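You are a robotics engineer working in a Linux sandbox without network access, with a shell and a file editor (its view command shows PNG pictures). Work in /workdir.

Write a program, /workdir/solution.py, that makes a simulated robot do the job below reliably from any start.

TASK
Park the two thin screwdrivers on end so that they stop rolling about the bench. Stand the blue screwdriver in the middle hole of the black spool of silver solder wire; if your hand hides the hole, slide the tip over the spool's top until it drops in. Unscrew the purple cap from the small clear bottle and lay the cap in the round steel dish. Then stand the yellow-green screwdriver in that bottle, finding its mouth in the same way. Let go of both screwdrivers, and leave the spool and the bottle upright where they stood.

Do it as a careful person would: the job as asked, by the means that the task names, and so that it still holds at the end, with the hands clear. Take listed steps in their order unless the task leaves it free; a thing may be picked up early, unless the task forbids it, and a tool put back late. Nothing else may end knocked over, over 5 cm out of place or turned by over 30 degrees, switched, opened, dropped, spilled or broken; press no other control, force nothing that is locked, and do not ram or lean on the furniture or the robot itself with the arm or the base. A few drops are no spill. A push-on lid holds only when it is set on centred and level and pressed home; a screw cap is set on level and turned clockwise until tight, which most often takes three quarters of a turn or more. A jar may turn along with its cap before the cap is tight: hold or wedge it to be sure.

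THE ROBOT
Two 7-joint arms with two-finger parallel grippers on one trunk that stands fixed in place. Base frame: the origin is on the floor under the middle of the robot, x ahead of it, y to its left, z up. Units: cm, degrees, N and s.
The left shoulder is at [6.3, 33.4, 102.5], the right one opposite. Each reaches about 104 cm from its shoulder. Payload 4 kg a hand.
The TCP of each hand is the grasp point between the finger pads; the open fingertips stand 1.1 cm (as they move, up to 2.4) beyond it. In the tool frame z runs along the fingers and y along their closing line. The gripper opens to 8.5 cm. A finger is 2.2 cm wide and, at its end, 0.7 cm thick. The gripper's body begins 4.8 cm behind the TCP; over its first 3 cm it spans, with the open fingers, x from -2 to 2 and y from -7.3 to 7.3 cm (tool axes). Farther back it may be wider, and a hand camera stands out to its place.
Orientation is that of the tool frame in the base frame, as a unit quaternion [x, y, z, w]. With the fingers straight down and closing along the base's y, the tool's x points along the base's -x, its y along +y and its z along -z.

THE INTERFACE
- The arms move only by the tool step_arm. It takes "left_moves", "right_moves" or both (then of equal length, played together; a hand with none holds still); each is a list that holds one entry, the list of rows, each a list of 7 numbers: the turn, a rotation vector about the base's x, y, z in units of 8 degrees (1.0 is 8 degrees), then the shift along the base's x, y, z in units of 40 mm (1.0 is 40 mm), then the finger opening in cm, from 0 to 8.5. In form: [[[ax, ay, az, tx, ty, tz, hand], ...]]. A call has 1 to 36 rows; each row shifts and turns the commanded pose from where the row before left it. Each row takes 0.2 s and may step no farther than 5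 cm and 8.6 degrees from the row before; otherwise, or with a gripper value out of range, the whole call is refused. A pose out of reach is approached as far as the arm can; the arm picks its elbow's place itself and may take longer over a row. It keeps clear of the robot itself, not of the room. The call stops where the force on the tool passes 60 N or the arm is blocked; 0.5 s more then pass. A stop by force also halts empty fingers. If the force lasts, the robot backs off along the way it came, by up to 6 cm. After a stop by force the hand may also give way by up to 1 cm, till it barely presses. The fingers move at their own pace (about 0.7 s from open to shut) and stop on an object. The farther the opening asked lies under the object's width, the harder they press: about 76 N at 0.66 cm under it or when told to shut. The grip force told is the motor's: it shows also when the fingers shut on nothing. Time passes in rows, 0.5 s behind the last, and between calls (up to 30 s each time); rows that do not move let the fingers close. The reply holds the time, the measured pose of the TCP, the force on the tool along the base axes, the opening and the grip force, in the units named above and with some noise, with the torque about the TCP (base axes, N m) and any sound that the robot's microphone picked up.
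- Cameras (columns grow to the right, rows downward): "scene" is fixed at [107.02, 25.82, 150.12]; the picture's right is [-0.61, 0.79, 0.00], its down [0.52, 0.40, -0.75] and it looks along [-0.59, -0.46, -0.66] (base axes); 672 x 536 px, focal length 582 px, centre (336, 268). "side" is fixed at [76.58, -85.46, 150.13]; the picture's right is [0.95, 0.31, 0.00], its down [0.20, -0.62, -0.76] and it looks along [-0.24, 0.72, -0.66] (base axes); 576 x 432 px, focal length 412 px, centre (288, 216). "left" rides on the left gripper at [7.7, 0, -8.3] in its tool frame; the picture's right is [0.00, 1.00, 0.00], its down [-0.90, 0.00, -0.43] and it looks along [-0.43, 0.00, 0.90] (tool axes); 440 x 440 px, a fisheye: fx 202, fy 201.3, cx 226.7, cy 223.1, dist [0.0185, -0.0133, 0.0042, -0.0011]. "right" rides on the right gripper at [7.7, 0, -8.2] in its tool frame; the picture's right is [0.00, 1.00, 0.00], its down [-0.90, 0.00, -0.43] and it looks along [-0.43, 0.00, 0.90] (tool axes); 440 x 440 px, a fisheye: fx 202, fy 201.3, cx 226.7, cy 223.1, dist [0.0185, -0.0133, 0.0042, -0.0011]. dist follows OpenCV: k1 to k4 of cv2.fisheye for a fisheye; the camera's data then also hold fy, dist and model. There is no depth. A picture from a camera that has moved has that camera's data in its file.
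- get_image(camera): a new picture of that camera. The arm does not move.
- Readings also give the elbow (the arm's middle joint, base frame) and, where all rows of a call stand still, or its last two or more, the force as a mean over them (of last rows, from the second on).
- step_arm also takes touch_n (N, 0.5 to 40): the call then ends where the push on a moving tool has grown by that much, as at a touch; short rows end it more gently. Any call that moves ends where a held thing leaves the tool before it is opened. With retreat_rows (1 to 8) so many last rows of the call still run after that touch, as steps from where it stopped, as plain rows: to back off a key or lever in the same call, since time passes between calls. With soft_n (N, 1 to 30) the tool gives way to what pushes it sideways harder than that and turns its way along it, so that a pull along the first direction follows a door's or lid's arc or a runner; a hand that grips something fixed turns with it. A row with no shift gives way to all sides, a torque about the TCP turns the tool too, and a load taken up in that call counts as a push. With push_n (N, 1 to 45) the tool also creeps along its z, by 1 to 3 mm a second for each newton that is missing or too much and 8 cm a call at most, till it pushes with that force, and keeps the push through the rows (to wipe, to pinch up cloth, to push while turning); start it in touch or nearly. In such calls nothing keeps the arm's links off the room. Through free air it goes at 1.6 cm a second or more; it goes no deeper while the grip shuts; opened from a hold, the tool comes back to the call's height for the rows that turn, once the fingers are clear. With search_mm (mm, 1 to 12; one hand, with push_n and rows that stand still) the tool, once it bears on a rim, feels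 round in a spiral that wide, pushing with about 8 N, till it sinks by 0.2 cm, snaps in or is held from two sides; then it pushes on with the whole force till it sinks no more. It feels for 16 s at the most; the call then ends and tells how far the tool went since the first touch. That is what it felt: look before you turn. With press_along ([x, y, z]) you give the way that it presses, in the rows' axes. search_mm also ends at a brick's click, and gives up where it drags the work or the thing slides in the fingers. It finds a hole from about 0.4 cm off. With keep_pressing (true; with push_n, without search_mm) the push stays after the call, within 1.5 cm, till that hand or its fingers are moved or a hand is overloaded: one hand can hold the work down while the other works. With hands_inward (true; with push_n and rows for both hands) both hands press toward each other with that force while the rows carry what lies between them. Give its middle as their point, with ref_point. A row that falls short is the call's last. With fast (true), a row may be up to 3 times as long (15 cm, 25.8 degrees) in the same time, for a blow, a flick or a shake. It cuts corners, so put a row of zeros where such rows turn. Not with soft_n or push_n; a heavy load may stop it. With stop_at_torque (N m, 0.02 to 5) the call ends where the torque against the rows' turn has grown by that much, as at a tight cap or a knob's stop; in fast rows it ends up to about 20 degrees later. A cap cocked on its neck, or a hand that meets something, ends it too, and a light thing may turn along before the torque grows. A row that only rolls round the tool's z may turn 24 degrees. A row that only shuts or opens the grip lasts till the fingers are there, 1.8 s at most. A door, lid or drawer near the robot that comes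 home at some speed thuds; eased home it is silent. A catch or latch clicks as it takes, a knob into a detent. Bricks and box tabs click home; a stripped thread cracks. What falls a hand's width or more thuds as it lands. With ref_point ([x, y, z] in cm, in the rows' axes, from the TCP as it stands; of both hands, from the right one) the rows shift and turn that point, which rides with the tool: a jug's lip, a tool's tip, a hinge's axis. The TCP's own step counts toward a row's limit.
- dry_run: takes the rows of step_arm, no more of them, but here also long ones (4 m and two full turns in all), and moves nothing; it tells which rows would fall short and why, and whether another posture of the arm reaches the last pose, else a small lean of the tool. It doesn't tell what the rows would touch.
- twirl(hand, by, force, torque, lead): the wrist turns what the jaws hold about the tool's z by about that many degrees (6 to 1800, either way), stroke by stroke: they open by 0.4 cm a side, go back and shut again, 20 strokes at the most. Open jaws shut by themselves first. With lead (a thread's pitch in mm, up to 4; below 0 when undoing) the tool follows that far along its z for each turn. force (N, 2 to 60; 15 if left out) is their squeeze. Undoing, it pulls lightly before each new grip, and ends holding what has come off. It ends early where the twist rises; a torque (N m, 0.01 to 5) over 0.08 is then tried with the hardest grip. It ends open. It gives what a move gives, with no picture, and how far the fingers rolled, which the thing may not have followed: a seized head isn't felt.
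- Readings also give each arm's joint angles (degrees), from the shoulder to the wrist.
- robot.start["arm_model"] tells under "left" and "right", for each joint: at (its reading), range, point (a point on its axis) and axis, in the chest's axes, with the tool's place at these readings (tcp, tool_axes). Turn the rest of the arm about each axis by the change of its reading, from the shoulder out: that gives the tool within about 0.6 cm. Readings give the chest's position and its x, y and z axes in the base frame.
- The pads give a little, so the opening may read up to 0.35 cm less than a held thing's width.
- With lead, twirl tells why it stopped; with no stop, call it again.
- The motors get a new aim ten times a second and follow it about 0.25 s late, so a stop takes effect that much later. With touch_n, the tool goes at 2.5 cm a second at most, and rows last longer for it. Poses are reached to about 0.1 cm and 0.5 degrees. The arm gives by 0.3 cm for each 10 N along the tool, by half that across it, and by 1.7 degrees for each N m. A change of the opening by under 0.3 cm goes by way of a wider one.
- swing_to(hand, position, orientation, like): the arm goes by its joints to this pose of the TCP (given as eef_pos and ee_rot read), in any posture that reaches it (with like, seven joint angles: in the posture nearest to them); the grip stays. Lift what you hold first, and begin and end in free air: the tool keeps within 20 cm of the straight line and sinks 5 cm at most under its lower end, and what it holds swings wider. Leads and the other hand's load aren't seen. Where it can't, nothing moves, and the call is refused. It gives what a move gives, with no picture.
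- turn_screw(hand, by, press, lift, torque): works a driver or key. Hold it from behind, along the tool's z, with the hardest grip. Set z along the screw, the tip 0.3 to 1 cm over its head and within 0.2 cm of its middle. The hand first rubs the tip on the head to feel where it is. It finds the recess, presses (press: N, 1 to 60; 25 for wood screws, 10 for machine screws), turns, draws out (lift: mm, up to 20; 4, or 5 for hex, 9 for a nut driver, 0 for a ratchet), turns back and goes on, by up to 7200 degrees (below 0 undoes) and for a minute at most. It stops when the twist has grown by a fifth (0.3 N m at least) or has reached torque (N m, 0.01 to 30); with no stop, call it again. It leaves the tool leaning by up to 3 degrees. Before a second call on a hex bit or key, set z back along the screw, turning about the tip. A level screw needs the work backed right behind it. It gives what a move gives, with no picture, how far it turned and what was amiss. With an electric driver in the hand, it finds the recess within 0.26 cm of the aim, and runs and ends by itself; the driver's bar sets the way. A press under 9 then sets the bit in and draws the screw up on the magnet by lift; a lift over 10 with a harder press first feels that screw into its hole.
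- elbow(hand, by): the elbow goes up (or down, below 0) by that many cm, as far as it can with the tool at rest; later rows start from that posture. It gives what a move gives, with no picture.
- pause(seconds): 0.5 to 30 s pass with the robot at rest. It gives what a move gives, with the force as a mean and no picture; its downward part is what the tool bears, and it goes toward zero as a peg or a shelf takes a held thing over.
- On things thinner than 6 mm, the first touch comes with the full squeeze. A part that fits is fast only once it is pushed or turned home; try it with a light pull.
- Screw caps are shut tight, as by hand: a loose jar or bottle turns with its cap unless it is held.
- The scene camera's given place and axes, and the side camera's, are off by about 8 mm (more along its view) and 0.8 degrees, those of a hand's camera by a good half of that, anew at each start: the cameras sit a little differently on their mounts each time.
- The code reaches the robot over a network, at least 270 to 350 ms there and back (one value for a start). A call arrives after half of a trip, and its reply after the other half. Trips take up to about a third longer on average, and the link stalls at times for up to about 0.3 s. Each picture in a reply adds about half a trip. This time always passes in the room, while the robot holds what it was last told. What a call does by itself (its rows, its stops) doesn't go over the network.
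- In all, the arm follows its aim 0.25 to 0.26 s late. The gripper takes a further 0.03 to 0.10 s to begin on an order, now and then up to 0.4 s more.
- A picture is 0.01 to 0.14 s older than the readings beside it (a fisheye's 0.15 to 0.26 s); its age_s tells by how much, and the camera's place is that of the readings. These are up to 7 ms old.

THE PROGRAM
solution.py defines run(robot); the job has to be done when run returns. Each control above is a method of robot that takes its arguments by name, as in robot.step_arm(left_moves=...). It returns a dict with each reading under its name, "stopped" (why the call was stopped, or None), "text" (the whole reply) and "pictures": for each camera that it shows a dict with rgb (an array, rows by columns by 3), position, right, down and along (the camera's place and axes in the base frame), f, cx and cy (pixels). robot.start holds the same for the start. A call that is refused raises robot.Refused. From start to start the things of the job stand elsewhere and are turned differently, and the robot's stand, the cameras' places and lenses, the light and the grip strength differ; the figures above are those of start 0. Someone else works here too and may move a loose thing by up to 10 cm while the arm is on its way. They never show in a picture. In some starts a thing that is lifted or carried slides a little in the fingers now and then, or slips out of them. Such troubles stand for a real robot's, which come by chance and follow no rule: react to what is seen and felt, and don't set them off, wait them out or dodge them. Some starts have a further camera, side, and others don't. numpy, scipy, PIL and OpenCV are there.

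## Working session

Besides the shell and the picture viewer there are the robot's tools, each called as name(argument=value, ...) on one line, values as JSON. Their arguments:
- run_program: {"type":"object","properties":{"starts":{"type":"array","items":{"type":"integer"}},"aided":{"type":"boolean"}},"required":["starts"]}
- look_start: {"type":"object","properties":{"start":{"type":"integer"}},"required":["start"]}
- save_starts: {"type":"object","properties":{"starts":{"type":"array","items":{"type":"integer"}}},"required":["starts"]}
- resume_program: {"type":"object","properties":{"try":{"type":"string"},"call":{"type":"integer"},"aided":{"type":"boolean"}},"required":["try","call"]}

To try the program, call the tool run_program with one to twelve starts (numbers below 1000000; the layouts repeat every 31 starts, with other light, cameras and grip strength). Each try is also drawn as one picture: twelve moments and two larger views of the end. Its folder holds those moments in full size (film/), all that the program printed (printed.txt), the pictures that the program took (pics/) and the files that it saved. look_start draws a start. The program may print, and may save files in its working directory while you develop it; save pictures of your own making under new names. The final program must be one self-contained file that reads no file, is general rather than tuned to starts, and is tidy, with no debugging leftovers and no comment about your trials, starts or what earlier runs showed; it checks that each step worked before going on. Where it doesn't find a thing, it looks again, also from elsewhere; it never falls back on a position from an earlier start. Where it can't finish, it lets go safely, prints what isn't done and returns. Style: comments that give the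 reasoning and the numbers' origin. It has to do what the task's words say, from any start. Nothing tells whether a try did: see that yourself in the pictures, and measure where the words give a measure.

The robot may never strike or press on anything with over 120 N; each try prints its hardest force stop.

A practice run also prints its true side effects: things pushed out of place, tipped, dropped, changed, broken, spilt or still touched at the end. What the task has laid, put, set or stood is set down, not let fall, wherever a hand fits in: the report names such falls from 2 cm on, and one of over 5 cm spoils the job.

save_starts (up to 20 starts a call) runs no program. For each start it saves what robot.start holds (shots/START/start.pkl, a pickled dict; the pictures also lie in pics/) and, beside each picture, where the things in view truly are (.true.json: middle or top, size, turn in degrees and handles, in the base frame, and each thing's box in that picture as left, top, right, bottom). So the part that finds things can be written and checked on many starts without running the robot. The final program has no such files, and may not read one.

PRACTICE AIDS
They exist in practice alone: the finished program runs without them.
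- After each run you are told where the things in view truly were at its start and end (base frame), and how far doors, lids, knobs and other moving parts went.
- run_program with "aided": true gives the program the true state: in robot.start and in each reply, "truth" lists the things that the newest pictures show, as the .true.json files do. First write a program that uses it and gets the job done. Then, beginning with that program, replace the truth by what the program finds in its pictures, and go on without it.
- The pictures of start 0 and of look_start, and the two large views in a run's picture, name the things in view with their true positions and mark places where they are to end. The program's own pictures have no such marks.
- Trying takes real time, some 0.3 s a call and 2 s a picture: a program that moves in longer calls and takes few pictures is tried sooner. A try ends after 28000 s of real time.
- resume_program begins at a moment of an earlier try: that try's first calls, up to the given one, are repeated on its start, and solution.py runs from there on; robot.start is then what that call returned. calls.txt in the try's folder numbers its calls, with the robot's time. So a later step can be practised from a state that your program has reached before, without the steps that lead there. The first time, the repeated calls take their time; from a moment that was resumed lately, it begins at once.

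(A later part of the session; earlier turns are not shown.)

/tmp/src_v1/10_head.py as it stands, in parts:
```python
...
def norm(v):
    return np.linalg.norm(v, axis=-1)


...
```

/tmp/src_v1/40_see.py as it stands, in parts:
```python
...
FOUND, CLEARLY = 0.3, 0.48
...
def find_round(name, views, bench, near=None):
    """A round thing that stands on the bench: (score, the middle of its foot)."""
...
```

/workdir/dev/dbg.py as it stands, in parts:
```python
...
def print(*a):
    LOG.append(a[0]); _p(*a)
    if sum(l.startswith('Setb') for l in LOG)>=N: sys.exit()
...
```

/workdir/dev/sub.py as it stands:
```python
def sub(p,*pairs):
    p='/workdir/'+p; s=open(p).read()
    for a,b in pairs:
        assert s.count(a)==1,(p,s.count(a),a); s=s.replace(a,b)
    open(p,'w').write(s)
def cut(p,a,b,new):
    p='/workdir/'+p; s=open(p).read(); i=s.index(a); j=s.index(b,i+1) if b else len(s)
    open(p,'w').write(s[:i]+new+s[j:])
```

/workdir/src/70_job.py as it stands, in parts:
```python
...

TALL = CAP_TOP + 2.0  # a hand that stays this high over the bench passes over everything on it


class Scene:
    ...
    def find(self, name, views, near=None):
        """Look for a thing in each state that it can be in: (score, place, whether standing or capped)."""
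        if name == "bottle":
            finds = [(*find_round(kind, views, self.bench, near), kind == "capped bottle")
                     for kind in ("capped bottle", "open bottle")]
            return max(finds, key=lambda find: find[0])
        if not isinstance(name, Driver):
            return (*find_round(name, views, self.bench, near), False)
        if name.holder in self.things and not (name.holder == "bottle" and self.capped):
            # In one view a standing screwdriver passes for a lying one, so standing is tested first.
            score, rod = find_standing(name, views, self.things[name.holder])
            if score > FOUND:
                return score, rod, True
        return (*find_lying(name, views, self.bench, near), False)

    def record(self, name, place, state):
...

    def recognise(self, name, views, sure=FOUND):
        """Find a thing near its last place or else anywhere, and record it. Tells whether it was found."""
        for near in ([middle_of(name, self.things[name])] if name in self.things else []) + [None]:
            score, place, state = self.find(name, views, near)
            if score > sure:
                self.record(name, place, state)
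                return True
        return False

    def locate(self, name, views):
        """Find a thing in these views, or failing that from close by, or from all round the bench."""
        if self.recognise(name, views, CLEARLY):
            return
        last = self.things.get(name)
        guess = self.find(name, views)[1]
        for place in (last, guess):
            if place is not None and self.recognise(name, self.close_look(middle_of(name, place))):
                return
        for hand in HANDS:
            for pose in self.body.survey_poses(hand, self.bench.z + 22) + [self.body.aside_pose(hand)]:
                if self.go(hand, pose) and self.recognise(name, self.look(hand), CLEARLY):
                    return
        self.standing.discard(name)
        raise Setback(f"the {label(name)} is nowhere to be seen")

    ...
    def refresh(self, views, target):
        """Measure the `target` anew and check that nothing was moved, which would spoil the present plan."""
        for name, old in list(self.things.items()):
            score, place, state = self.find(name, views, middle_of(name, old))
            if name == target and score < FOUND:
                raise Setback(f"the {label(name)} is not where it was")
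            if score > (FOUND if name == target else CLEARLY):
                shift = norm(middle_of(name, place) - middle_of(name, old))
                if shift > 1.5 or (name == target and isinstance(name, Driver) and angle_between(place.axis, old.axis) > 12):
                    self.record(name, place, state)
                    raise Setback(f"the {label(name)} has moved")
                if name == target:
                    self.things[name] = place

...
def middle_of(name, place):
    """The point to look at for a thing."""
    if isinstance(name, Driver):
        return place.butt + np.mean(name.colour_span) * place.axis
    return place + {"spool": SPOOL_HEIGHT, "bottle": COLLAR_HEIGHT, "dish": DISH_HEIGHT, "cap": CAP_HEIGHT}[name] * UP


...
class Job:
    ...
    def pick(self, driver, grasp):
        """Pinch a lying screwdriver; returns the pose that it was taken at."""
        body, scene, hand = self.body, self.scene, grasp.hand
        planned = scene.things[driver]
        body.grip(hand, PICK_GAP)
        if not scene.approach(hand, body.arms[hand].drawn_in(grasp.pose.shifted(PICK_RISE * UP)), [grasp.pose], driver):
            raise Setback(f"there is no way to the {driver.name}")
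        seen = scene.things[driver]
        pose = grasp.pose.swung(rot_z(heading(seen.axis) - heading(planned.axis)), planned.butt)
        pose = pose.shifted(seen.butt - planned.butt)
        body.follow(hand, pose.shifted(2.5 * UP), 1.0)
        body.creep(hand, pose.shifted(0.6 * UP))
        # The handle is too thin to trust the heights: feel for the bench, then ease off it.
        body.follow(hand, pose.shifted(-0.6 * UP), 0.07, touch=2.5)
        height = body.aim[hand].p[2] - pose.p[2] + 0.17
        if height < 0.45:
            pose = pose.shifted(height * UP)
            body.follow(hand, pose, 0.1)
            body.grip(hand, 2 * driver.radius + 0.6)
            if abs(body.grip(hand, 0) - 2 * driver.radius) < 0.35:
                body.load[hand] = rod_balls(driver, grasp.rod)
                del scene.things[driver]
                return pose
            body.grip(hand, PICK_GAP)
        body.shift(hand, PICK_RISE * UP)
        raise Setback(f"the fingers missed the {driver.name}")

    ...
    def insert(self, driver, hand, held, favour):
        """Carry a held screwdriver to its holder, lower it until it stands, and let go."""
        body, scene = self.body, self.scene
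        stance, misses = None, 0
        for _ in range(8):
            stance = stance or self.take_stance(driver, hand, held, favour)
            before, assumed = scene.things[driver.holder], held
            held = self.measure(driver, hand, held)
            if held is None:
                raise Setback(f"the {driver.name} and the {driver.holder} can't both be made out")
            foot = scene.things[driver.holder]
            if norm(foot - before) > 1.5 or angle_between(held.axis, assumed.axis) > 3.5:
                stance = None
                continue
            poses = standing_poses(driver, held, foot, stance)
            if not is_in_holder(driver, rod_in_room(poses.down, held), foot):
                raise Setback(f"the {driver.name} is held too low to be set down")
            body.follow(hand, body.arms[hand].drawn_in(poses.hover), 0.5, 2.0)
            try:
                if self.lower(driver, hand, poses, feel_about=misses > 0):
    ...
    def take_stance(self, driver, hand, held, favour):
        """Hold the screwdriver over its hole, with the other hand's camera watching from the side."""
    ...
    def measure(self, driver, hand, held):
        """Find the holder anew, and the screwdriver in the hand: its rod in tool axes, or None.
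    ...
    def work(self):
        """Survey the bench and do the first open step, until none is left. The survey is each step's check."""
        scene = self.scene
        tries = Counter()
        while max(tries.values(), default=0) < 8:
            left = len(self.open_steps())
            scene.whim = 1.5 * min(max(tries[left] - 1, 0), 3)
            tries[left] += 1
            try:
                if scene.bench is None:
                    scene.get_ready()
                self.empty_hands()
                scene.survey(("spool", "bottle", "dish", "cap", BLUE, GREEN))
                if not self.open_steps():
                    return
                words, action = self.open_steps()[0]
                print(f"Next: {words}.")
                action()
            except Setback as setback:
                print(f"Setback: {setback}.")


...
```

```bash
cd /workdir && cat dev/build.sh dev/sub.py dev/trace.py dev/tr.sh dev/mock2.sh && cat dev/mock.py && ls runs | tail -30
```

```text
cd /workdir && cat src/*.py dev/trace.py $@ > solution.py && python3 - <<'P'
import ast,builtins,symtable
src=open('solution.py').read(); g={}; exec(compile(src,'s','exec'),g)
def walk(t):
    for s in t.get_symbols():
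        if s.is_global() and s.is_referenced() and s.get_name() not in g and not hasattr(builtins,s.get_name()) and s.get_name() not in('TR','BODY'): print('UNDEFINED',s.get_name(),'in',t.get_name())
    for c in t.get_children(): walk(c)
walk(symtable.symtable(src,'s','exec'))
P
def sub(p,*pairs):
    p='/workdir/'+p; s=open(p).read()
    for a,b in pairs:
        assert s.count(a)==1,(p,s.count(a),a); s=s.replace(a,b)
    open(p,'w').write(s)
def cut(p,a,b,new):
    p='/workdir/'+p; s=open(p).read(); i=s.index(a); j=s.index(b,i+1) if b else len(s)
    open(p,'w').write(s[:i]+new+s[j:])


# ---- development only
import pickle as _pk, time as _tm, builtins as _bi, traceback as _tb
np.set_printoptions(precision=2,suppress=True,linewidth=170)
class Tracer:
    def __init__(s,robot):
        s.r=robot; s.start=robot.start; s.Refused=robot.Refused; s.n=0; s.truth={}; s.pics=[]; s.last=robot.start; s.f=open('trace.txt','w'); s.tag='start'; s.h_='left'; s.note(robot.start)
        for c,p in robot.start.get('pictures',{}).items(): s.keep(c,p)
    def note(s,r):
        for t in r.get('truth',[]) or []:
            if t['name'] not in('blue screwdriver','green screwdriver','lid','solder spool','small clear bottle','steel parts dish'): continue
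            o=s.truth.get(t['name'])
            if o and 'centre' in t and 'centre' in o and norm(np.array(o['centre'])-t['centre'])>0.25 and (t['foot_top_z'][0]<78.7): s.log('    TRUTH',t['name'],o['centre'],'->',t['centre'],t.get('yaw'),t.get('tilt'))
            s.truth[t['name']]=t
    def keep(s,c,p):
        p=dict(p); p['rgb']=cv2.imencode('.png',p['rgb'])[1]
        s.pics.append(dict(n=s.n,cam=c,pic=p,tag=s.tag,truth=dict(s.truth),state={k:v for k,v in s.last.items() if k not in('pictures','truth')}))
    def log(s,*a): _bi.print(f'[{s.n}]',*a,file=s.f,flush=True)
    def save(s): _pk.dump(s.pics,open('pics.pkl','wb'))
    def __getattr__(s,name):
        def call(**k):
            try: r=getattr(s.r,name)(**k)
            except s.r.Refused as e:
                s.n+=1; s.log(name,'REFUSED',e); raise
            s.n+=1; s.note(r)
            if name=='get_image': s.keep(k['camera'],r['pictures'][k['camera']])
            elif name=='pause' and k['seconds']==0.5: s.last=r
            elif name=='dry_run':
                if 'every row' not in r['text']: s.log('  dry',r['text'][:250])
            else:
                s.last=r; h=k.get('hand') or ('left' if 'left_moves' in k else 'right' if 'right_moves' in k else s.h_); s.h_=h
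                ex=[l for l in r['text'].split('\n') if not l.startswith(('left_','right_','time','chest')) and 'joints allow' not in l]
                F=max(norm(np.array(r[x+'_ft_force'])) for x in HANDS)
                s.log(' ',name[:5],h[0],len(k[h+'_moves'][0]) if h+'_moves' in k else '',k.get('touch_n',''),'t',r['time'],r[h+'_eef_pos'],'F',r.get(h+'_mean force',r[h+'_ft_force']),'g',r[h+'_finger_gap'],'q',[round(x) for x in r[h+'_joint angles']],f'BIGF {F:.0f}' if F>9 else '',' | '.join(ex).replace('; the commanded pose now lies on the row\'s line, as far along as the tool got','')[:230])
            return r
        return call
def _fmt(x):
    if isinstance(x,Driver): return x.colour
    if isinstance(x,Pose): return f'P{x.p}z{x.r[...,2]}'
    if isinstance(x,(tuple,list)): return '('+' '.join(_fmt(y) for y in x[:8])+')'
    if isinstance(x,View): return x.name[:2]
    if isinstance(x,(float,np.floating)): return f'{x:.2f}'
    return str(x) if isinstance(x,(str,int,bool,np.bool_,np.ndarray,type(None))) else '.'
def _wrap(owner,name,tag=False,args=True):
    f=owner[name] if isinstance(owner,dict) else getattr(owner,name)
    def g(*a,**k):
        if tag: old=TR.tag; TR.tag=name; TR.log('>>',name,_fmt(a[1:]) if args else '')
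        t=_tm.process_time()
        try: r=f(*a,**k)
        finally:
            if tag: TR.tag=old
        if name=='look': TR.log('  pics',len(TR.pics)-len(r),_fmt(r),TR.tag)
        elif name=='find': TR.log('   find',_fmt(a[1]),'near' if len(a)>3 and a[3] is not None else 'all',_fmt(r))
        elif name in('take_stance','reach_for_bottle'): TR.log('  ',name,_fmt(r))
        elif not tag: TR.log('  ',name,_fmt(r[:1] if isinstance(r,list) else r),'%.1fs'%(_tm.process_time()-t))
        return r
    owner.__setitem__(name,g) if isinstance(owner,dict) else setattr(owner,name,g)
for _n in ('pick','lay_down','insert','take_stance','lower','slide_in','let_go','measure','set_cap_down','uncap','reach_for_bottle','unscrew','fetch_cap','lay_in_dish'): _wrap(Job,_n,True,False)
for _n in ('get_ready','survey','close_look'): _wrap(Scene,_n,True,False)
for _n in ('look','find','watch','go'): _wrap(Scene,_n)
for _n in ('calibrate','rough_height','find_held','plan_lean','plan_relay','plan_direct','plan_cap_pick'): _wrap(globals(),_n)
def print(*a): TR.log('PRINT',*a); _bi.print(*a) if not str(a[0]).startswith('Next') else None
_run=run; _init=Body.__init__
def _binit(s,r): _init(s,r); globals()['BODY']=s
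Body.__init__=_binit
def run(robot):
    global TR; TR=Tracer(robot)
    try: _run(TR)
    except Exception: TR.log('CRASH',_tb.format_exc()); raise
    finally: TR.save(); _pk.dump(BODY.camera_errors,open('err.pkl','wb')); _bi.print('calls',TR.n,'pics',len(TR.pics),'cpu %.0f'%_tm.process_time())
# tr.sh run start [before]
grep -v "find \|pics\|elbow" /workdir/runs/$(printf %03d $1)_start$2/trace.txt | sed 's/the force on the tool changed by as much as was asked/TOUCH/; s/ q \[[^]]*\]//; s/step_ //' | grep -B${3:-10} "PRINT Setback" | cut -c1-190
cd /workdir; export OMP_NUM_THREADS=1 OPENBLAS_NUM_THREADS=1; m=$(( ($1+$2)/2 ))
python3 dev/mock.py $1 $m > /tmp/a.txt 2>&1 &  python3 dev/mock.py $m $2 > /tmp/b.txt 2>&1; wait; cat /tmp/a.txt /tmp/b.txt | grep -v "ok .* $"
# kinematic mock: python3 dev/mock.py first last   (ids <20: known layouts; else random)
import sys
exec(open('/workdir/dev/lib.py').read()); exec(open('/workdir/dev/draw.py').read())
def pts(T,k):
    if isinstance(k,Driver): return T[k].butt+np.linspace(0,k.length,12)[:,None]*T[k].axis,0.5
    return T[k][None],{'spool':2.7,'bottle':2.4,'dish':7.4}[k]
def okay(T,g=1.2):
    for a,b in itertools.combinations(T,2):
        (p,r),(q,s)=pts(T,a),pts(T,b)
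        if norm((p[:,None]-q)[...,:2]).min()-r-s<(g if isinstance(a,Driver) or isinstance(b,Driver) else 3.5): return False
    return all(53<pts(T,D)[0][:,0].min() and pts(T,D)[0][:,0].max()<91 for D in(BLUE,GREEN))
def layout(i):
    if i<20: return load_start(i)[1]
    g=np.random.default_rng(i)
    while True:
        U=lambda a,b,c,d,z=78:np.array([g.uniform(a,b),g.uniform(c,d),z])
        T={'spool':U(56,84,-13,30),'bottle':U(55,84,-42,-4),'dish':U(62,84,-58,-34)}
        for D in(BLUE,GREEN):
            ax=level(g.uniform(-180,180)); T[D]=Rod(U(54,85,-30,26,78+D.radius)-ax*D.length/2,ax)
        if okay(T): return T
class FakeBench:
    z=78.0
    def __init__(s,W): s.W=W; s.edge=min(63,min(pts(W,k)[0][:,0].min()-pts(W,k)[1] for k in W)-3)
    def holds(s,p,margin=-1.0): return p[...,0]-s.edge>margin
    def bare_spots(s,*a): return lambda p:(p[...,0]>s.edge+5)&(p[...,0]<86)&(norm((p-s.W['dish'])[...,:2])>9)&(p[...,1]<50)
class FakeRobot:
    class Refused(Exception): pass
    def __init__(s,W):
        s.W=W; s.held={h:None for h in HANDS}; s.g={h:8.5 for h in HANDS}; s.capped=True; s.turn=0; s.standing=set(); s.calls=0; s.worst=(9,''); s.apart=9
        s.P={h:Pose(ARMS[h].shoulder+[53,-3*ARMS[h].side,4],leaning(-10*ARMS[h].side,30)) for h in HANDS}
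        s.start={**_M,**s.reply()}
    def reply(s,stopped=None,**k):
        s.calls+=1; r=dict(stopped=stopped,text='',**k)
        for h in HANDS:
            P=s.P[h]; r.update({h+'_eef_pos':P.p,h+'_ee_rot':Rotation.from_matrix(P.r).as_quat(),h+'_finger_gap':s.g[h],h+'_elbow':ARMS[h].elbow(P),h+'_joint angles':ARMS[h].joints(P),h+'_mean force':[0,0,-9 if s.turn<280 else 0]})
        return r
    def pause(s,seconds): return s.reply()
    def swing_to(s,hand,position,orientation,like):
        s.P[hand]=Pose(np.array(position),Rotation.from_quat(orientation).as_matrix()); LOG.append('swing'); return s.reply()
    def poses(s,k):
        h='left' if 'left_moves' in k else 'right'; P=s.P[h]; out=[]
        for row in k[h+'_moves'][0]: P=Pose(P.p+4*np.array(row[3:6]),turned(8*np.array(row[:3]))@P.r); out.append(P)
        return h,joined(out),row[6]
    def dry_run(s,**k):
        h,P,g=s.poses(k); return dict(text='short' if ARMS[h].slack(P).min()<-.45 else '')
    def step_arm(s,touch_n=None,**k):
        h,path,g=s.poses(k); W=s.W; P=s.P[h]; H=s.held[h]
        if H and g>s.g[h]:
            if isinstance(H[0],Driver):
                rod=rod_in_room(P,H[1]); W[H[0]]=rod
                if rod.axis[2]<-.8:
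                    s.standing.add(H[0])
                    if H[0] is BLUE: t=heading(-rod.axis); ax=-tipped(t,23)@UP; W[BLUE]=Rod(W['spool']-.8*level(t)-11.1*ax,ax)
            elif H[0]=='cap' and s.turn>=280: W['cap']=at_height(P.point(H[1]),78)
            H=s.held[h]=None
        if not H:
            s.g[h]=g; c=P.point([0,0,1.5])
            for D in(BLUE,GREEN):
                if D in W and g<.3 and norm(pts(W,D)[0]-c).min()<1.8: rod=W.pop(D); H=(D,Rod((rod.butt-P.p)@P.r,rod.axis@P.r)); s.g[h]=2*D.radius
            if s.capped and g<3.5 and norm(W['bottle']+10.5*UP-c)<2: H=('cap',(W['bottle']+10.55*UP-P.p)@P.r); s.g[h]=3.5
            elif g<4.7 and norm(W['bottle']+5.5*UP-c)<3: H=('bottle',); s.g[h]=4.7
            s.held[h]=H
        n=len(path.p); stop=None; ex={}
        bad=np.flatnonzero(ARMS[h].slack(path)<-.45)
        if len(bad): n=bad[0]; ex={'out of reach':1}
        if touch_n:
            low=path.points(list(itertools.product((-1.1,1.1),(-s.g[h]/2-.7,s.g[h]/2+.7),[fingertip_reach(s.g[h])])))[...,2].min(-1)-78
            if H and isinstance(H[0],Driver):
                e=path.points(H[1].butt+np.array([[0],[H[0].length]])*H[1].axis)[...,2]-78
                low=np.minimum(low,e.min(-1)-(HOLDER_FLOOR[H[0].holder] if abs(e[0,0]-e[0,1])>5 else H[0].radius))
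            if H and H[0]=='cap': low=path.points([H[1]])[:,0,2]-79.3
            t=np.flatnonzero(low[:n]<0)
            if len(t): n=t[0]+1; stop='touch'; ex={}
        if n:
            run=path.pick(slice(0,n)); s.P[h]=path.pick(n-1)
            if H and H[0]=='cap' and s.capped: s.turn+=turn_between(P.r,s.P[h].r)[2]; s.capped=s.turn<280
            B=ARMS[h].balls(run,s.g[h]); o=OTHER[h]
            for name in W:
                c=(Room(78,{name:W[name]}).distance(B[0])-B[1])[:,4:].min(); s.worst=min(s.worst,(round(float(c),1),label(name)))
            s.apart=min(s.apart,ball_gap(B,ARMS[o].balls(s.P[o],s.g[o])).min())
        return s.reply(stop,**ex)
def _ready(s): s.bench=FakeBench(R.W)
def _find(s,name,views,near=None):
    if name not in R.W: return 0,None,False
    return 1,R.W[name],R.capped if name=='bottle' else name in R.standing
Scene.get_ready=_ready; Scene.find=_find; Scene.look=lambda s,*h:[0,0]
find_held=lambda d,v,p,held:(1,held)
_p=print
def print(*a): LOG.append(a[0])
def one(i):
    global R,LOG,CHANCE; LOG=[]; CHANCE=np.random.default_rng(0); R=FakeRobot(layout(i)); t=time.process_time(); run(R)
    ok=LOG[-1].startswith('Done'); C=Counter(l[9:] if l[0]=='S' else l for l in LOG[:-1] if not l.startswith('Next'))
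    _p(i,'ok  ' if ok else 'FAIL','steps',sum(l.startswith('Next') for l in LOG),'calls',R.calls,'cpu %.0f'%(time.process_time()-t),R.worst,'%.1f'%R.apart,dict(C) or '',flush=True); return ok
if __name__=='__main__':
    ids=range(int(sys.argv[1]),int(sys.argv[2])) if len(sys.argv)==3 else [int(x) for x in sys.argv[1].split(',')]
    _p('failed',[i for i in ids if not one(i)])
003_start0
004_start0
005_start0
006_start1
006_start2
006_start3
006_start4
006_start5
006_start7
007_start32
007_start33
007_start36
008_start31
009_start31
010_start31
011_start31
012_start32
012_start34
012_start35
012_start36
012_start37
012_start38
013_start32
013_start37
014_start101
014_start39
014_start70
015_start35
015_start39
015_start70
```

```bash
cd /workdir && cat dev/exp2.py dev/exp3.py dev/lib.py dev/show.py dev/crop.py; df -h /workdir | tail -1; du -sh runs
```

```text
def _run(robot):
    job=Job(robot); b=job.body; out=open('exp.txt','w')
    for h in HANDS: b.swing(h,b.park_pose(h))
    robot.get_image(camera='scene')
    D=GREEN; name='green screwdriver'; room=Room(78.0,{})
    T=lambda n:np.array(TR.truth[n]['centre'],float)
    room=Room(78.0,{'bottle':at_height(T('small clear bottle'),78),'spool':at_height(T('solder spool'),78)})
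    home=None
    for lean,roll,ease,op in CONFIGS:
        try:
            t=TR.truth[name]; ax=level(t['yaw']-90)
            if home is not None and ax@home.axis<0: ax=-ax
            rod=Rod(at_height(t['centre'],78.4)-ax*D.length/2,ax); home=home or rod
            c=[g for h in HANDS for g in grasps(h,b.arms[h],room,D,rod,D.grip_at,[lean]) if abs(abs(np.degrees(np.arcsin(g.pose.r[2,1])))-roll)<1 and h==HAND]
            if not c: _bi.print(lean,roll,'no grasp',file=out); continue
            g=c[0]; h=g.hand; b.grip(h,PICK_GAP)
            assert b.travel(h,b.arms[h].drawn_in(g.pose.shifted(3*UP)),room,margins=TIGHT)
            b.follow(h,g.pose.shifted(.6*UP),.6); b.follow(h,g.pose.shifted(-.6*UP),.07,touch=2.5)
            tz=b.aim[h].p[2]-g.pose.p[2]; f0=b.force(h)[2]
            if ease: b.shift(h,ease*UP)
            b.grip(h,1.4); f1=b.force(h)[2]; gap=b.grip(h,op); f2=b.force(h)[2]; P=b.aim[h]; zc=b.pose(h).p[2]-g.pose.p[2]
            loc=lambda:(T(name)-b.pose(h).p)@b.pose(h).r
            b.play(h,paced(joined([P,P.shifted(3*UP)]),.7,5)); l0=loc(); g0=b.gap(h)
            up=b.arms[h].drawn_in(P.shifted(9*UP)); sw=up.swung(turned(-30*np.cross(UP,ax)*(-1 if lean else 1)),up.p)
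            for k in range(2): b.play(h,paced(joined([b.aim[h],up,sw,up]),2,6))
            b.wait(5); b.settle(); l1=loc(); g1=b.gap(h)
            _bi.print(f'lean {lean} roll {roll} ease {ease} op {op}: touch {tz:.2f} close {zc:.2f} F {f0:.1f} {f1:.1f} {f2:.1f} grip {b.state[h+"_gripper_force"]} gaps {gap:.2f} {g0:.2f} {g1:.2f}','off',l0-(g.rod.butt+g.rod.axis*D.length/2),'slide',l1-l0,file=out,flush=True)
            b.play(h,paced(joined([b.aim[h],P.shifted(2*UP)]),1.5,6))
            if g1>.65: b.play(h,paced(joined([b.aim[h],P.shifted(.2*UP+home.butt-rod.butt).swung(rot_z(heading(home.axis)-heading(ax)),home.butt)]),.5,6))
            b.grip(h,1.3); b.grip(h,3.2); b.play(h,paced(joined([b.aim[h],P.shifted(3*UP)]),1.5,6))
        except Setback as e: _bi.print('setback',e,file=out,flush=True)
    _bi.print(open('exp.txt').read()[-300:])
HAND='right'
CONFIGS=[(l,0,0.08,o) for _ in range(3) for o in (0,.35,.5,.62) for l in (0,20)]

def _run(robot):
    job=Job(robot); b=job.body; out=open('exp.txt','w')
    for h in HANDS: b.swing(h,b.park_pose(h))
    robot.get_image(camera='scene')
    D=BLUE; name='blue screwdriver'; room=Room(78.0,{})
    T=lambda n:np.array(TR.truth[n]['centre'],float)
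    room=Room(78.0,{'bottle':at_height(T('small clear bottle'),78),'spool':at_height(T('solder spool'),78)})
    home=None
    for lean,roll,ease,op in CONFIGS:
        try:
            t=TR.truth[name]; ax=level(t['yaw']-90)
            if home is not None and ax@home.axis<0: ax=-ax
            rod=Rod(at_height(t['centre'],78.52)-ax*D.length/2,ax); home=home or rod
            c=[g for h in HANDS for g in grasps(h,b.arms[h],room,D,rod,4.5,[lean]) if abs(abs(np.degrees(np.arcsin(g.pose.r[2,1])))-roll)<1 and h==HAND]
            if not c: _bi.print(lean,roll,'no grasp',file=out); continue
            g=c[0]; h=g.hand; b.grip(h,PICK_GAP)
            assert b.travel(h,b.arms[h].drawn_in(g.pose.shifted(3*UP)),room,margins=TIGHT)
            b.follow(h,g.pose.shifted(.6*UP),.6); b.follow(h,g.pose.shifted(-.6*UP),.07,touch=2.5)
            tz=b.aim[h].p[2]-g.pose.p[2]; f0=b.force(h)[2]
            if ease: b.shift(h,ease*UP)
            b.grip(h,1.65); f1=b.force(h)[2]; gap=b.grip(h,op); f2=b.force(h)[2]; P=b.aim[h]; zc=b.pose(h).p[2]-g.pose.p[2]
            loc=lambda:(T(name)-b.pose(h).p)@b.pose(h).r
            b.play(h,paced(joined([P,P.shifted(3*UP)]),.7,5)); l0=loc(); g0=b.gap(h)
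            up=b.arms[h].drawn_in(P.shifted(9*UP)); sw=up.swung(turned(-30*np.cross(UP,ax)*(-1 if lean else 1)),up.p)
            for k in range(2): b.play(h,paced(joined([b.aim[h],up,sw,up]),2,6))
            b.wait(5); b.settle(); l1=loc(); g1=b.gap(h)
            _bi.print(f'lean {lean} roll {roll} ease {ease} op {op}: touch {tz:.2f} close {zc:.2f} F {f0:.1f} {f1:.1f} {f2:.1f} grip {b.state[h+"_gripper_force"]} gaps {gap:.2f} {g0:.2f} {g1:.2f}','off',l0-(g.rod.butt+g.rod.axis*D.length/2),'slide',l1-l0,file=out,flush=True)
            b.play(h,paced(joined([b.aim[h],P.shifted(2*UP)]),1.5,6))
            if g1>.65: b.play(h,paced(joined([b.aim[h],P.shifted(.2*UP+home.butt-rod.butt).swung(rot_z(heading(home.axis)-heading(ax)),home.butt)]),.5,6))
            b.grip(h,1.5); b.grip(h,3.2); b.play(h,paced(joined([b.aim[h],P.shifted(3*UP)]),1.5,6))
        except Setback as e: _bi.print('setback',e,file=out,flush=True)
    _bi.print(open('exp.txt').read()[-300:])
HAND='right'
CONFIGS=[(0,0,0.08,0)]*16
import glob,json,pickle,time
for _f in sorted(glob.glob('/workdir/src/*.py')): exec(compile(open(_f).read(),_f,'exec'))
np.set_printoptions(precision=2,suppress=True,linewidth=170)
def truth_things(th):
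    T={}
    for n,D in(('blue screwdriver',BLUE),('green screwdriver',GREEN)):
        ax=level(th[n]['yaw']-90); T[D]=Rod(np.array(th[n]['centre'])-ax*D.length/2,ax)
    for n,k in(('solder spool','spool'),('small clear bottle','bottle'),('steel parts dish','dish')): T[k]=at_height(th[n]['centre'],78)
    return T
def load_start(s):
    d=pickle.load(open(f'/workdir/shots/{s}/start.pkl','rb')); th={}
    for c in d['pictures']:
        for t in json.load(open(f'/workdir/shots/{s}/pics/000_{c}.true.json'))['things']: th[t['name']]=t
    return d,truth_things(th)
import os
def load_run(name):
    f=glob.glob(f'/workdir/runs/{int(name.split(".")[0]):03d}_start{name.split(".")[1]}')[0]
    P=pickle.load(open(f+'/pics.pkl','rb'))
    for p in P:
        if p['pic']['rgb'].ndim<3: p['pic']['rgb']=cv2.imdecode(p['pic']['rgb'],1)
    return f,P
_M=pickle.load(open('/workdir/shots/0/start.pkl','rb')); ARMS={h:Arm(_M['arm_model'][h],np.array(_M['chest position'])) for h in HANDS}
def pose_of(st,h): return Pose(np.array(st[h+'_eef_pos'],float),Rotation.from_quat(st[h+'_ee_rot']).as_matrix())
def mkview(p,err,z=78.0):
    st=p['state']; B=[ARMS[h].balls(pose_of(st,h),np.clip(st[h+'_finger_gap'],0,8.5),None,np.array(st[h+'_elbow'])) for h in HANDS if h!=p['cam']]
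    return View(p['cam'],p['pic'],err,np.clip(st.get(p['cam']+'_finger_gap',8.5),0,8.5),[np.concatenate(x) for x in zip(*B)]).read_colours(z)
import sys,pickle,glob,numpy as np,cv2
# show.py out cols size run:idx|tag[/cam] ...
out,cols,size=sys.argv[1],int(sys.argv[2]),int(sys.argv[3]); ims=[]; C={}
for a in sys.argv[4:]:
    r,sel=a.split(':')
    if r not in C: C[r]=pickle.load(open(glob.glob(f'/workdir/runs/{int(r.split(".")[0]):03d}_start'+(r.split('.')[1] if '.' in r else '*')+'/pics.pkl')[0],'rb'))
    for s in sel.split(','):
        for i,p in enumerate(C[r]):
            if s in(str(i),p['tag'],p['tag']+'/'+p['cam']):
                im=p['pic']['rgb']; im=im if im.ndim==3 else cv2.imdecode(im,1); k=size/im.shape[1]; im=cv2.resize(im,None,fx=k,fy=k,interpolation=cv2.INTER_CUBIC)
                o=np.zeros((size,size,3),np.uint8); o[:im.shape[0]]=im[:size,:size]; cv2.putText(o,f"{r}:{i} {p['cam']} {p['tag']}",(2,12),0,.45,(255,255,0)); ims.append(o)
while len(ims)%cols: ims.append(ims[0]*0)
cv2.imwrite(out,np.vstack([np.hstack(ims[i:i+cols]) for i in range(0,len(ims),cols)])[...,::-1])
# crop.py out cols run:idx:thing:cue ...   (crop round a thing, with a cue map beside it)
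exec(open('/workdir/dev/lib.py').read()); import sys
N={'b':'blue screwdriver','g':'green screwdriver','s':'solder spool','o':'small clear bottle','d':'steel parts dish','l':'lid'}; ims=[]; C={}
for a in sys.argv[3:]:
    r,i,t,cue=a.split(':')
    if r not in C: C[r]=load_run(r)
    f,P=C[r]; p=P[int(i)]; v=mkview(p,pickle.load(open(f+'/err.pkl','rb'))); c=np.array(p['truth'][N[t]]['centre'] if t in N else eval(t),float); u=v.project(c); k=int(20/v.pixel_size(c))
    cu=np.stack([v.cues[cue]*255]*3,-1); cu[v.free<norm(c-v.origin)]+=[70,0,0]
    ims.append(np.hstack([cv2.resize(cv2.getRectSubPix(x.astype(np.float32),(k,k),tuple(u)),(300,300),interpolation=cv2.INTER_CUBIC) for x in (v.rgb,cu)]))
n=int(sys.argv[2])
while len(ims)%n: ims.append(ims[0]*0)
cv2.imwrite(sys.argv[1],np.clip(np.vstack([np.hstack(ims[i:i+n]) for i in range(0,len(ims),n)])[...,::-1],0,255).astype(np.uint8))
/dev/vda        252G  2.7G   79G   4% /
1.3G	runs
```

```bash
cd /workdir && python3 - <<'P'
import re,glob,collections,numpy as np
S=collections.defaultdict(list)
for f in glob.glob('runs/012_*/trace.txt'):
    tag=''
    for l in open(f):
        m=re.search(r'pics \d+ \(.*\) (\w+)',l)
        if m: tag=m.group(1)
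        m=re.search(r'find (\w+) (near|all) \((-?[\d.]+) .*(True|False)\)',l)
        if m: S[(m.group(1),m.group(4),tag)].append(float(m.group(3)))
for k in sorted(S): 
    v=np.array(S[k]); print(k,len(v),np.round(np.percentile(v,[0,10,50,100]),2))
P
```

```text
('blue', 'False', 'pick') 22 [0.73 0.75 0.77 0.8 ]
('blue', 'False', 'survey') 11 [0.72 0.74 0.77 0.79]
('blue', 'False', 'uncap') 2 [0. 0. 0. 0.]
('blue', 'False', 'unscrew') 1 [0. 0. 0. 0.]
('blue', 'True', 'close_look') 1 [0.75 0.75 0.75 0.75]
('blue', 'True', 'let_go') 6 [0.59 0.6  0.65 0.68]
('blue', 'True', 'pick') 30 [0.5  0.51 0.67 0.79]
('blue', 'True', 'reach_for_bottle') 12 [0.57 0.59 0.7  0.79]
('blue', 'True', 'survey') 26 [0.56 0.57 0.64 0.76]
('blue', 'True', 'uncap') 10 [0.55 0.61 0.74 0.79]
('blue', 'True', 'unscrew') 5 [0.64 0.65 0.7  0.78]
('bottle', 'False', 'close_look') 1 [0.56 0.56 0.56 0.56]
('bottle', 'False', 'measure') 17 [0.19 0.22 0.54 0.85]
('bottle', 'False', 'pick') 30 [0.4  0.54 0.58 0.91]
('bottle', 'False', 'survey') 23 [0.44 0.45 0.5  0.77]
('bottle', 'True', 'measure') 4 [0.4  0.4  0.52 0.64]
('bottle', 'True', 'pick') 22 [0.77 0.8  0.84 0.89]
('bottle', 'True', 'reach_for_bottle') 12 [0.69 0.78 0.82 0.85]
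('bottle', 'True', 'survey') 19 [0.25 0.71 0.86 0.86]
('bottle', 'True', 'uncap') 12 [0.7  0.7  0.78 0.84]
('bottle', 'True', 'unscrew') 6 [0.66 0.69 0.73 0.77]
('cap', 'False', 'close_look') 1 [0.72 0.72 0.72 0.72]
('cap', 'False', 'pick') 30 [0.57 0.74 0.79 0.83]
('cap', 'False', 'survey') 20 [0.72 0.72 0.77 0.81]
('dish', 'False', 'close_look') 1 [0.69 0.69 0.69 0.69]
('dish', 'False', 'lay_in_dish') 6 [0.57 0.62 0.7  0.73]
('dish', 'False', 'pick') 52 [0.44 0.62 0.69 0.8 ]
('dish', 'False', 'reach_for_bottle') 12 [0.51 0.55 0.64 0.75]
('dish', 'False', 'set_cap_down') 6 [0.62 0.66 0.75 0.8 ]
('dish', 'False', 'survey') 37 [0.59 0.65 0.7  0.76]
('dish', 'False', 'uncap') 12 [0.46 0.47 0.6  0.75]
('dish', 'False', 'unscrew') 6 [0.49 0.5  0.64 0.74]
('green', 'False', 'pick') 51 [0.64 0.72 0.77 0.83]
('green', 'False', 'reach_for_bottle') 12 [0.73 0.74 0.78 0.85]
('green', 'False', 'survey') 32 [0.69 0.73 0.79 0.83]
('green', 'False', 'uncap') 12 [0.76 0.78 0.8  0.82]
('green', 'False', 'unscrew') 6 [0.78 0.78 0.8  0.82]
('green', 'True', 'close_look') 8 [0.42 0.43 0.44 0.47]
('green', 'True', 'let_go') 6 [0.4  0.43 0.46 0.5 ]
('green', 'True', 'survey') 13 [0.39 0.39 0.4  0.52]
('spool', 'False', 'measure') 13 [0.48 0.59 0.73 0.89]
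('spool', 'False', 'pick') 52 [0.72 0.76 0.83 0.99]
('spool', 'False', 'reach_for_bottle') 12 [0.7  0.7  0.76 0.89]
('spool', 'False', 'survey') 38 [0.69 0.74 0.81 0.91]
('spool', 'False', 'uncap') 12 [0.05 0.12 0.74 0.89]
('spool', 'False', 'unscrew') 6 [0.05 0.38 0.76 0.86]
```

```bash
cd /workdir && python3 - <<'P'
exec(open('/workdir/dev/sub.py').read())
sub('src/70_job.py',
('''            finds = [(*find_round(kind, views, self.bench, near), kind == "capped bottle")
                     for kind in ("capped bottle", "open bottle")]
            return max(finds, key=lambda find: find[0])
''','''            capped, opened = (find_round(kind, views, self.bench, near) for kind in ("capped bottle", "open bottle"))
            # From one side, a loose cap passes for one on a bottle that stands nearer to the camera.
            if capped[0] > max(opened[0], 0) and (self.capped or norm(capped[1] - self.things[name]) < 1.5):
                return (*capped, True)
            return (*opened, False)
'''),
('''        for near in ([middle_of(name, self.things[name])] if name in self.things else []) + [None]:
            score, place, state = self.find(name, views, near)
            if score > sure:
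''','''        for near in ([middle_of(name, self.things[name])] if name in self.things else []) + [None]:
            score, place, state = self.find(name, views, near)
            if score > sure and (score > CLEARLY or self.is_as_before(name, place)):
'''),
('''    def recognise(self, name, views, sure=FOUND):
''','''    def is_as_before(self, name, place):
        """Whether a thing is seen where it was last. One that was stood up may have settled by 4 cm."""
        return name in self.things and (norm(middle_of(name, place) - middle_of(name, self.things[name]))
                                        < (4.0 if name in self.standing else 1.5))

    def recognise(self, name, views, sure=FOUND):
'''),
('''        stance, misses = None, 0
        for _ in range(8):
            stance = stance or self.take_stance(driver, hand, held, favour)
            before, assumed = scene.things[driver.holder], held
            held = self.measure(driver, hand, held)
''','''        stance, misses = None, 0
        for _ in range(8):
            if stance is None:
                before, assumed = scene.things[driver.holder], held
                stance = self.take_stance(driver, hand, held, favour)
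            held = self.measure(driver, hand, held)
'''),
("pose.p[2] + 0.17\n        if height < 0.45:","pose.p[2] + 0.1\n        if height < 0.4:"),
("default=0) < 8:","default=0) < 15:"))
sub('dev/trace.py',("'find_held',","'find_held','find_standing',"))
P
grep -n "find_standing\|find bottle" runs/012_start34/trace.txt | tail -30 | cut -c1-170
```

```text
465:[403]    find bottle near (0.21 [ 81.18 -19.99  77.98] False)
466:[403]    find bottle all (0.40 [ 72.14 -55.33  77.98] True)
471:[409]    find bottle near (0.64 [ 72.14 -55.33  77.98] True)
503:[436]    find bottle near (0.25 [ 72.13 -55.31  77.98] True)
504:[436]    find bottle all (0.48 [ 81.66 -20.07  77.98] False)
519:[446]    find bottle near (0.56 [ 81.68 -20.03  77.98] False)
528:[453]    find bottle near (0.54 [ 81.67 -20.05  77.98] False)
552:[471]    find bottle near (0.49 [ 81.68 -20.07  77.98] False)
567:[481]    find bottle near (0.54 [ 81.65 -20.05  77.98] False)
576:[488]    find bottle near (0.55 [ 81.69 -20.03  77.98] False)
602:[508]    find bottle near (0.54 [ 81.79 -20.03  77.98] False)
612:[518]    find bottle near (0.19 [ 81.14 -19.98  77.98] False)
613:[518]    find bottle all (0.40 [ 72.17 -55.39  77.98] True)
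618:[524]    find bottle near (0.63 [ 72.14 -55.31  77.98] True)
650:[551]    find bottle near (0.25 [ 72.13 -55.31  77.98] True)
651:[551]    find bottle all (0.49 [ 81.65 -20.07  77.98] False)
666:[561]    find bottle near (0.55 [ 81.66 -20.07  77.98] False)
675:[568]    find bottle near (0.55 [ 81.67 -20.04  77.98] False)
703:[588]    find bottle near (0.49 [ 81.65 -20.08  77.98] False)
718:[598]    find bottle near (0.55 [ 81.66 -20.06  77.98] False)
727:[605]    find bottle near (0.55 [ 81.67 -20.04  77.98] False)
760:[630]    find bottle near (0.49 [ 81.66 -20.07  77.98] False)
779:[644]    find bottle near (0.43 [ 81.66 -20.07  77.98] False)
788:[651]    find bottle near (0.40 [ 81.63 -20.1   77.98] False)
816:[673]    find bottle near (0.37 [ 81.58 -20.1   77.98] False)
825:[682]    find bottle near (0.33 [ 81.55 -20.16  77.98] False)
847:[704]    find bottle near (0.44 [ 81.67 -20.11  77.98] False)
848:[704]    find bottle all (0.44 [ 81.68 -20.12  77.98] False)
849:[704]    find bottle all (0.44 [ 81.68 -20.12  77.98] False)
856:[712]    find bottle near (0.56 [ 81.63 -20.    77.98] False)
```

```bash
cd /workdir && python3 - <<'P'
exec(open('/workdir/dev/sub.py').read())
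cut('src/70_job.py','    def is_as_before','    def locate','''    def recognise(self, name, views, sure=FOUND):
        """Find a thing near its last place or else anywhere, and record it. Tells whether it was found.

        A score of `sure` will do where it is expected: at its last place, or a screwdriver in its holder.
        """
        last = [middle_of(name, self.things[name])] if name in self.things else []
        for near in last + [None]:
            score, place, state = self.find(name, views, near)
            if score > sure:
                unmoved = near is not None and norm(middle_of(name, place) - near) < MOVED
                if score > CLEARLY or unmoved or (state and isinstance(name, Driver)):
                    self.record(name, place, state)
                    return True
        return False

''')
sub('src/70_job.py',
("passes over everything on it\n","passes over everything on it\nMOVED = 1.5           # a thing seen this far off has moved; even a half hidden one is found to 0.5 cm\n"),
("self.things[name]) < 1.5):","self.things[name]) < MOVED):"),
("if shift > 1.5 or","if shift > MOVED or"),
("norm(foot - before) > 1.5","norm(foot - before) > MOVED"))
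P
sh dev/build.sh && sh dev/mock2.sh 0 20
```

```text
failed []
failed []
```

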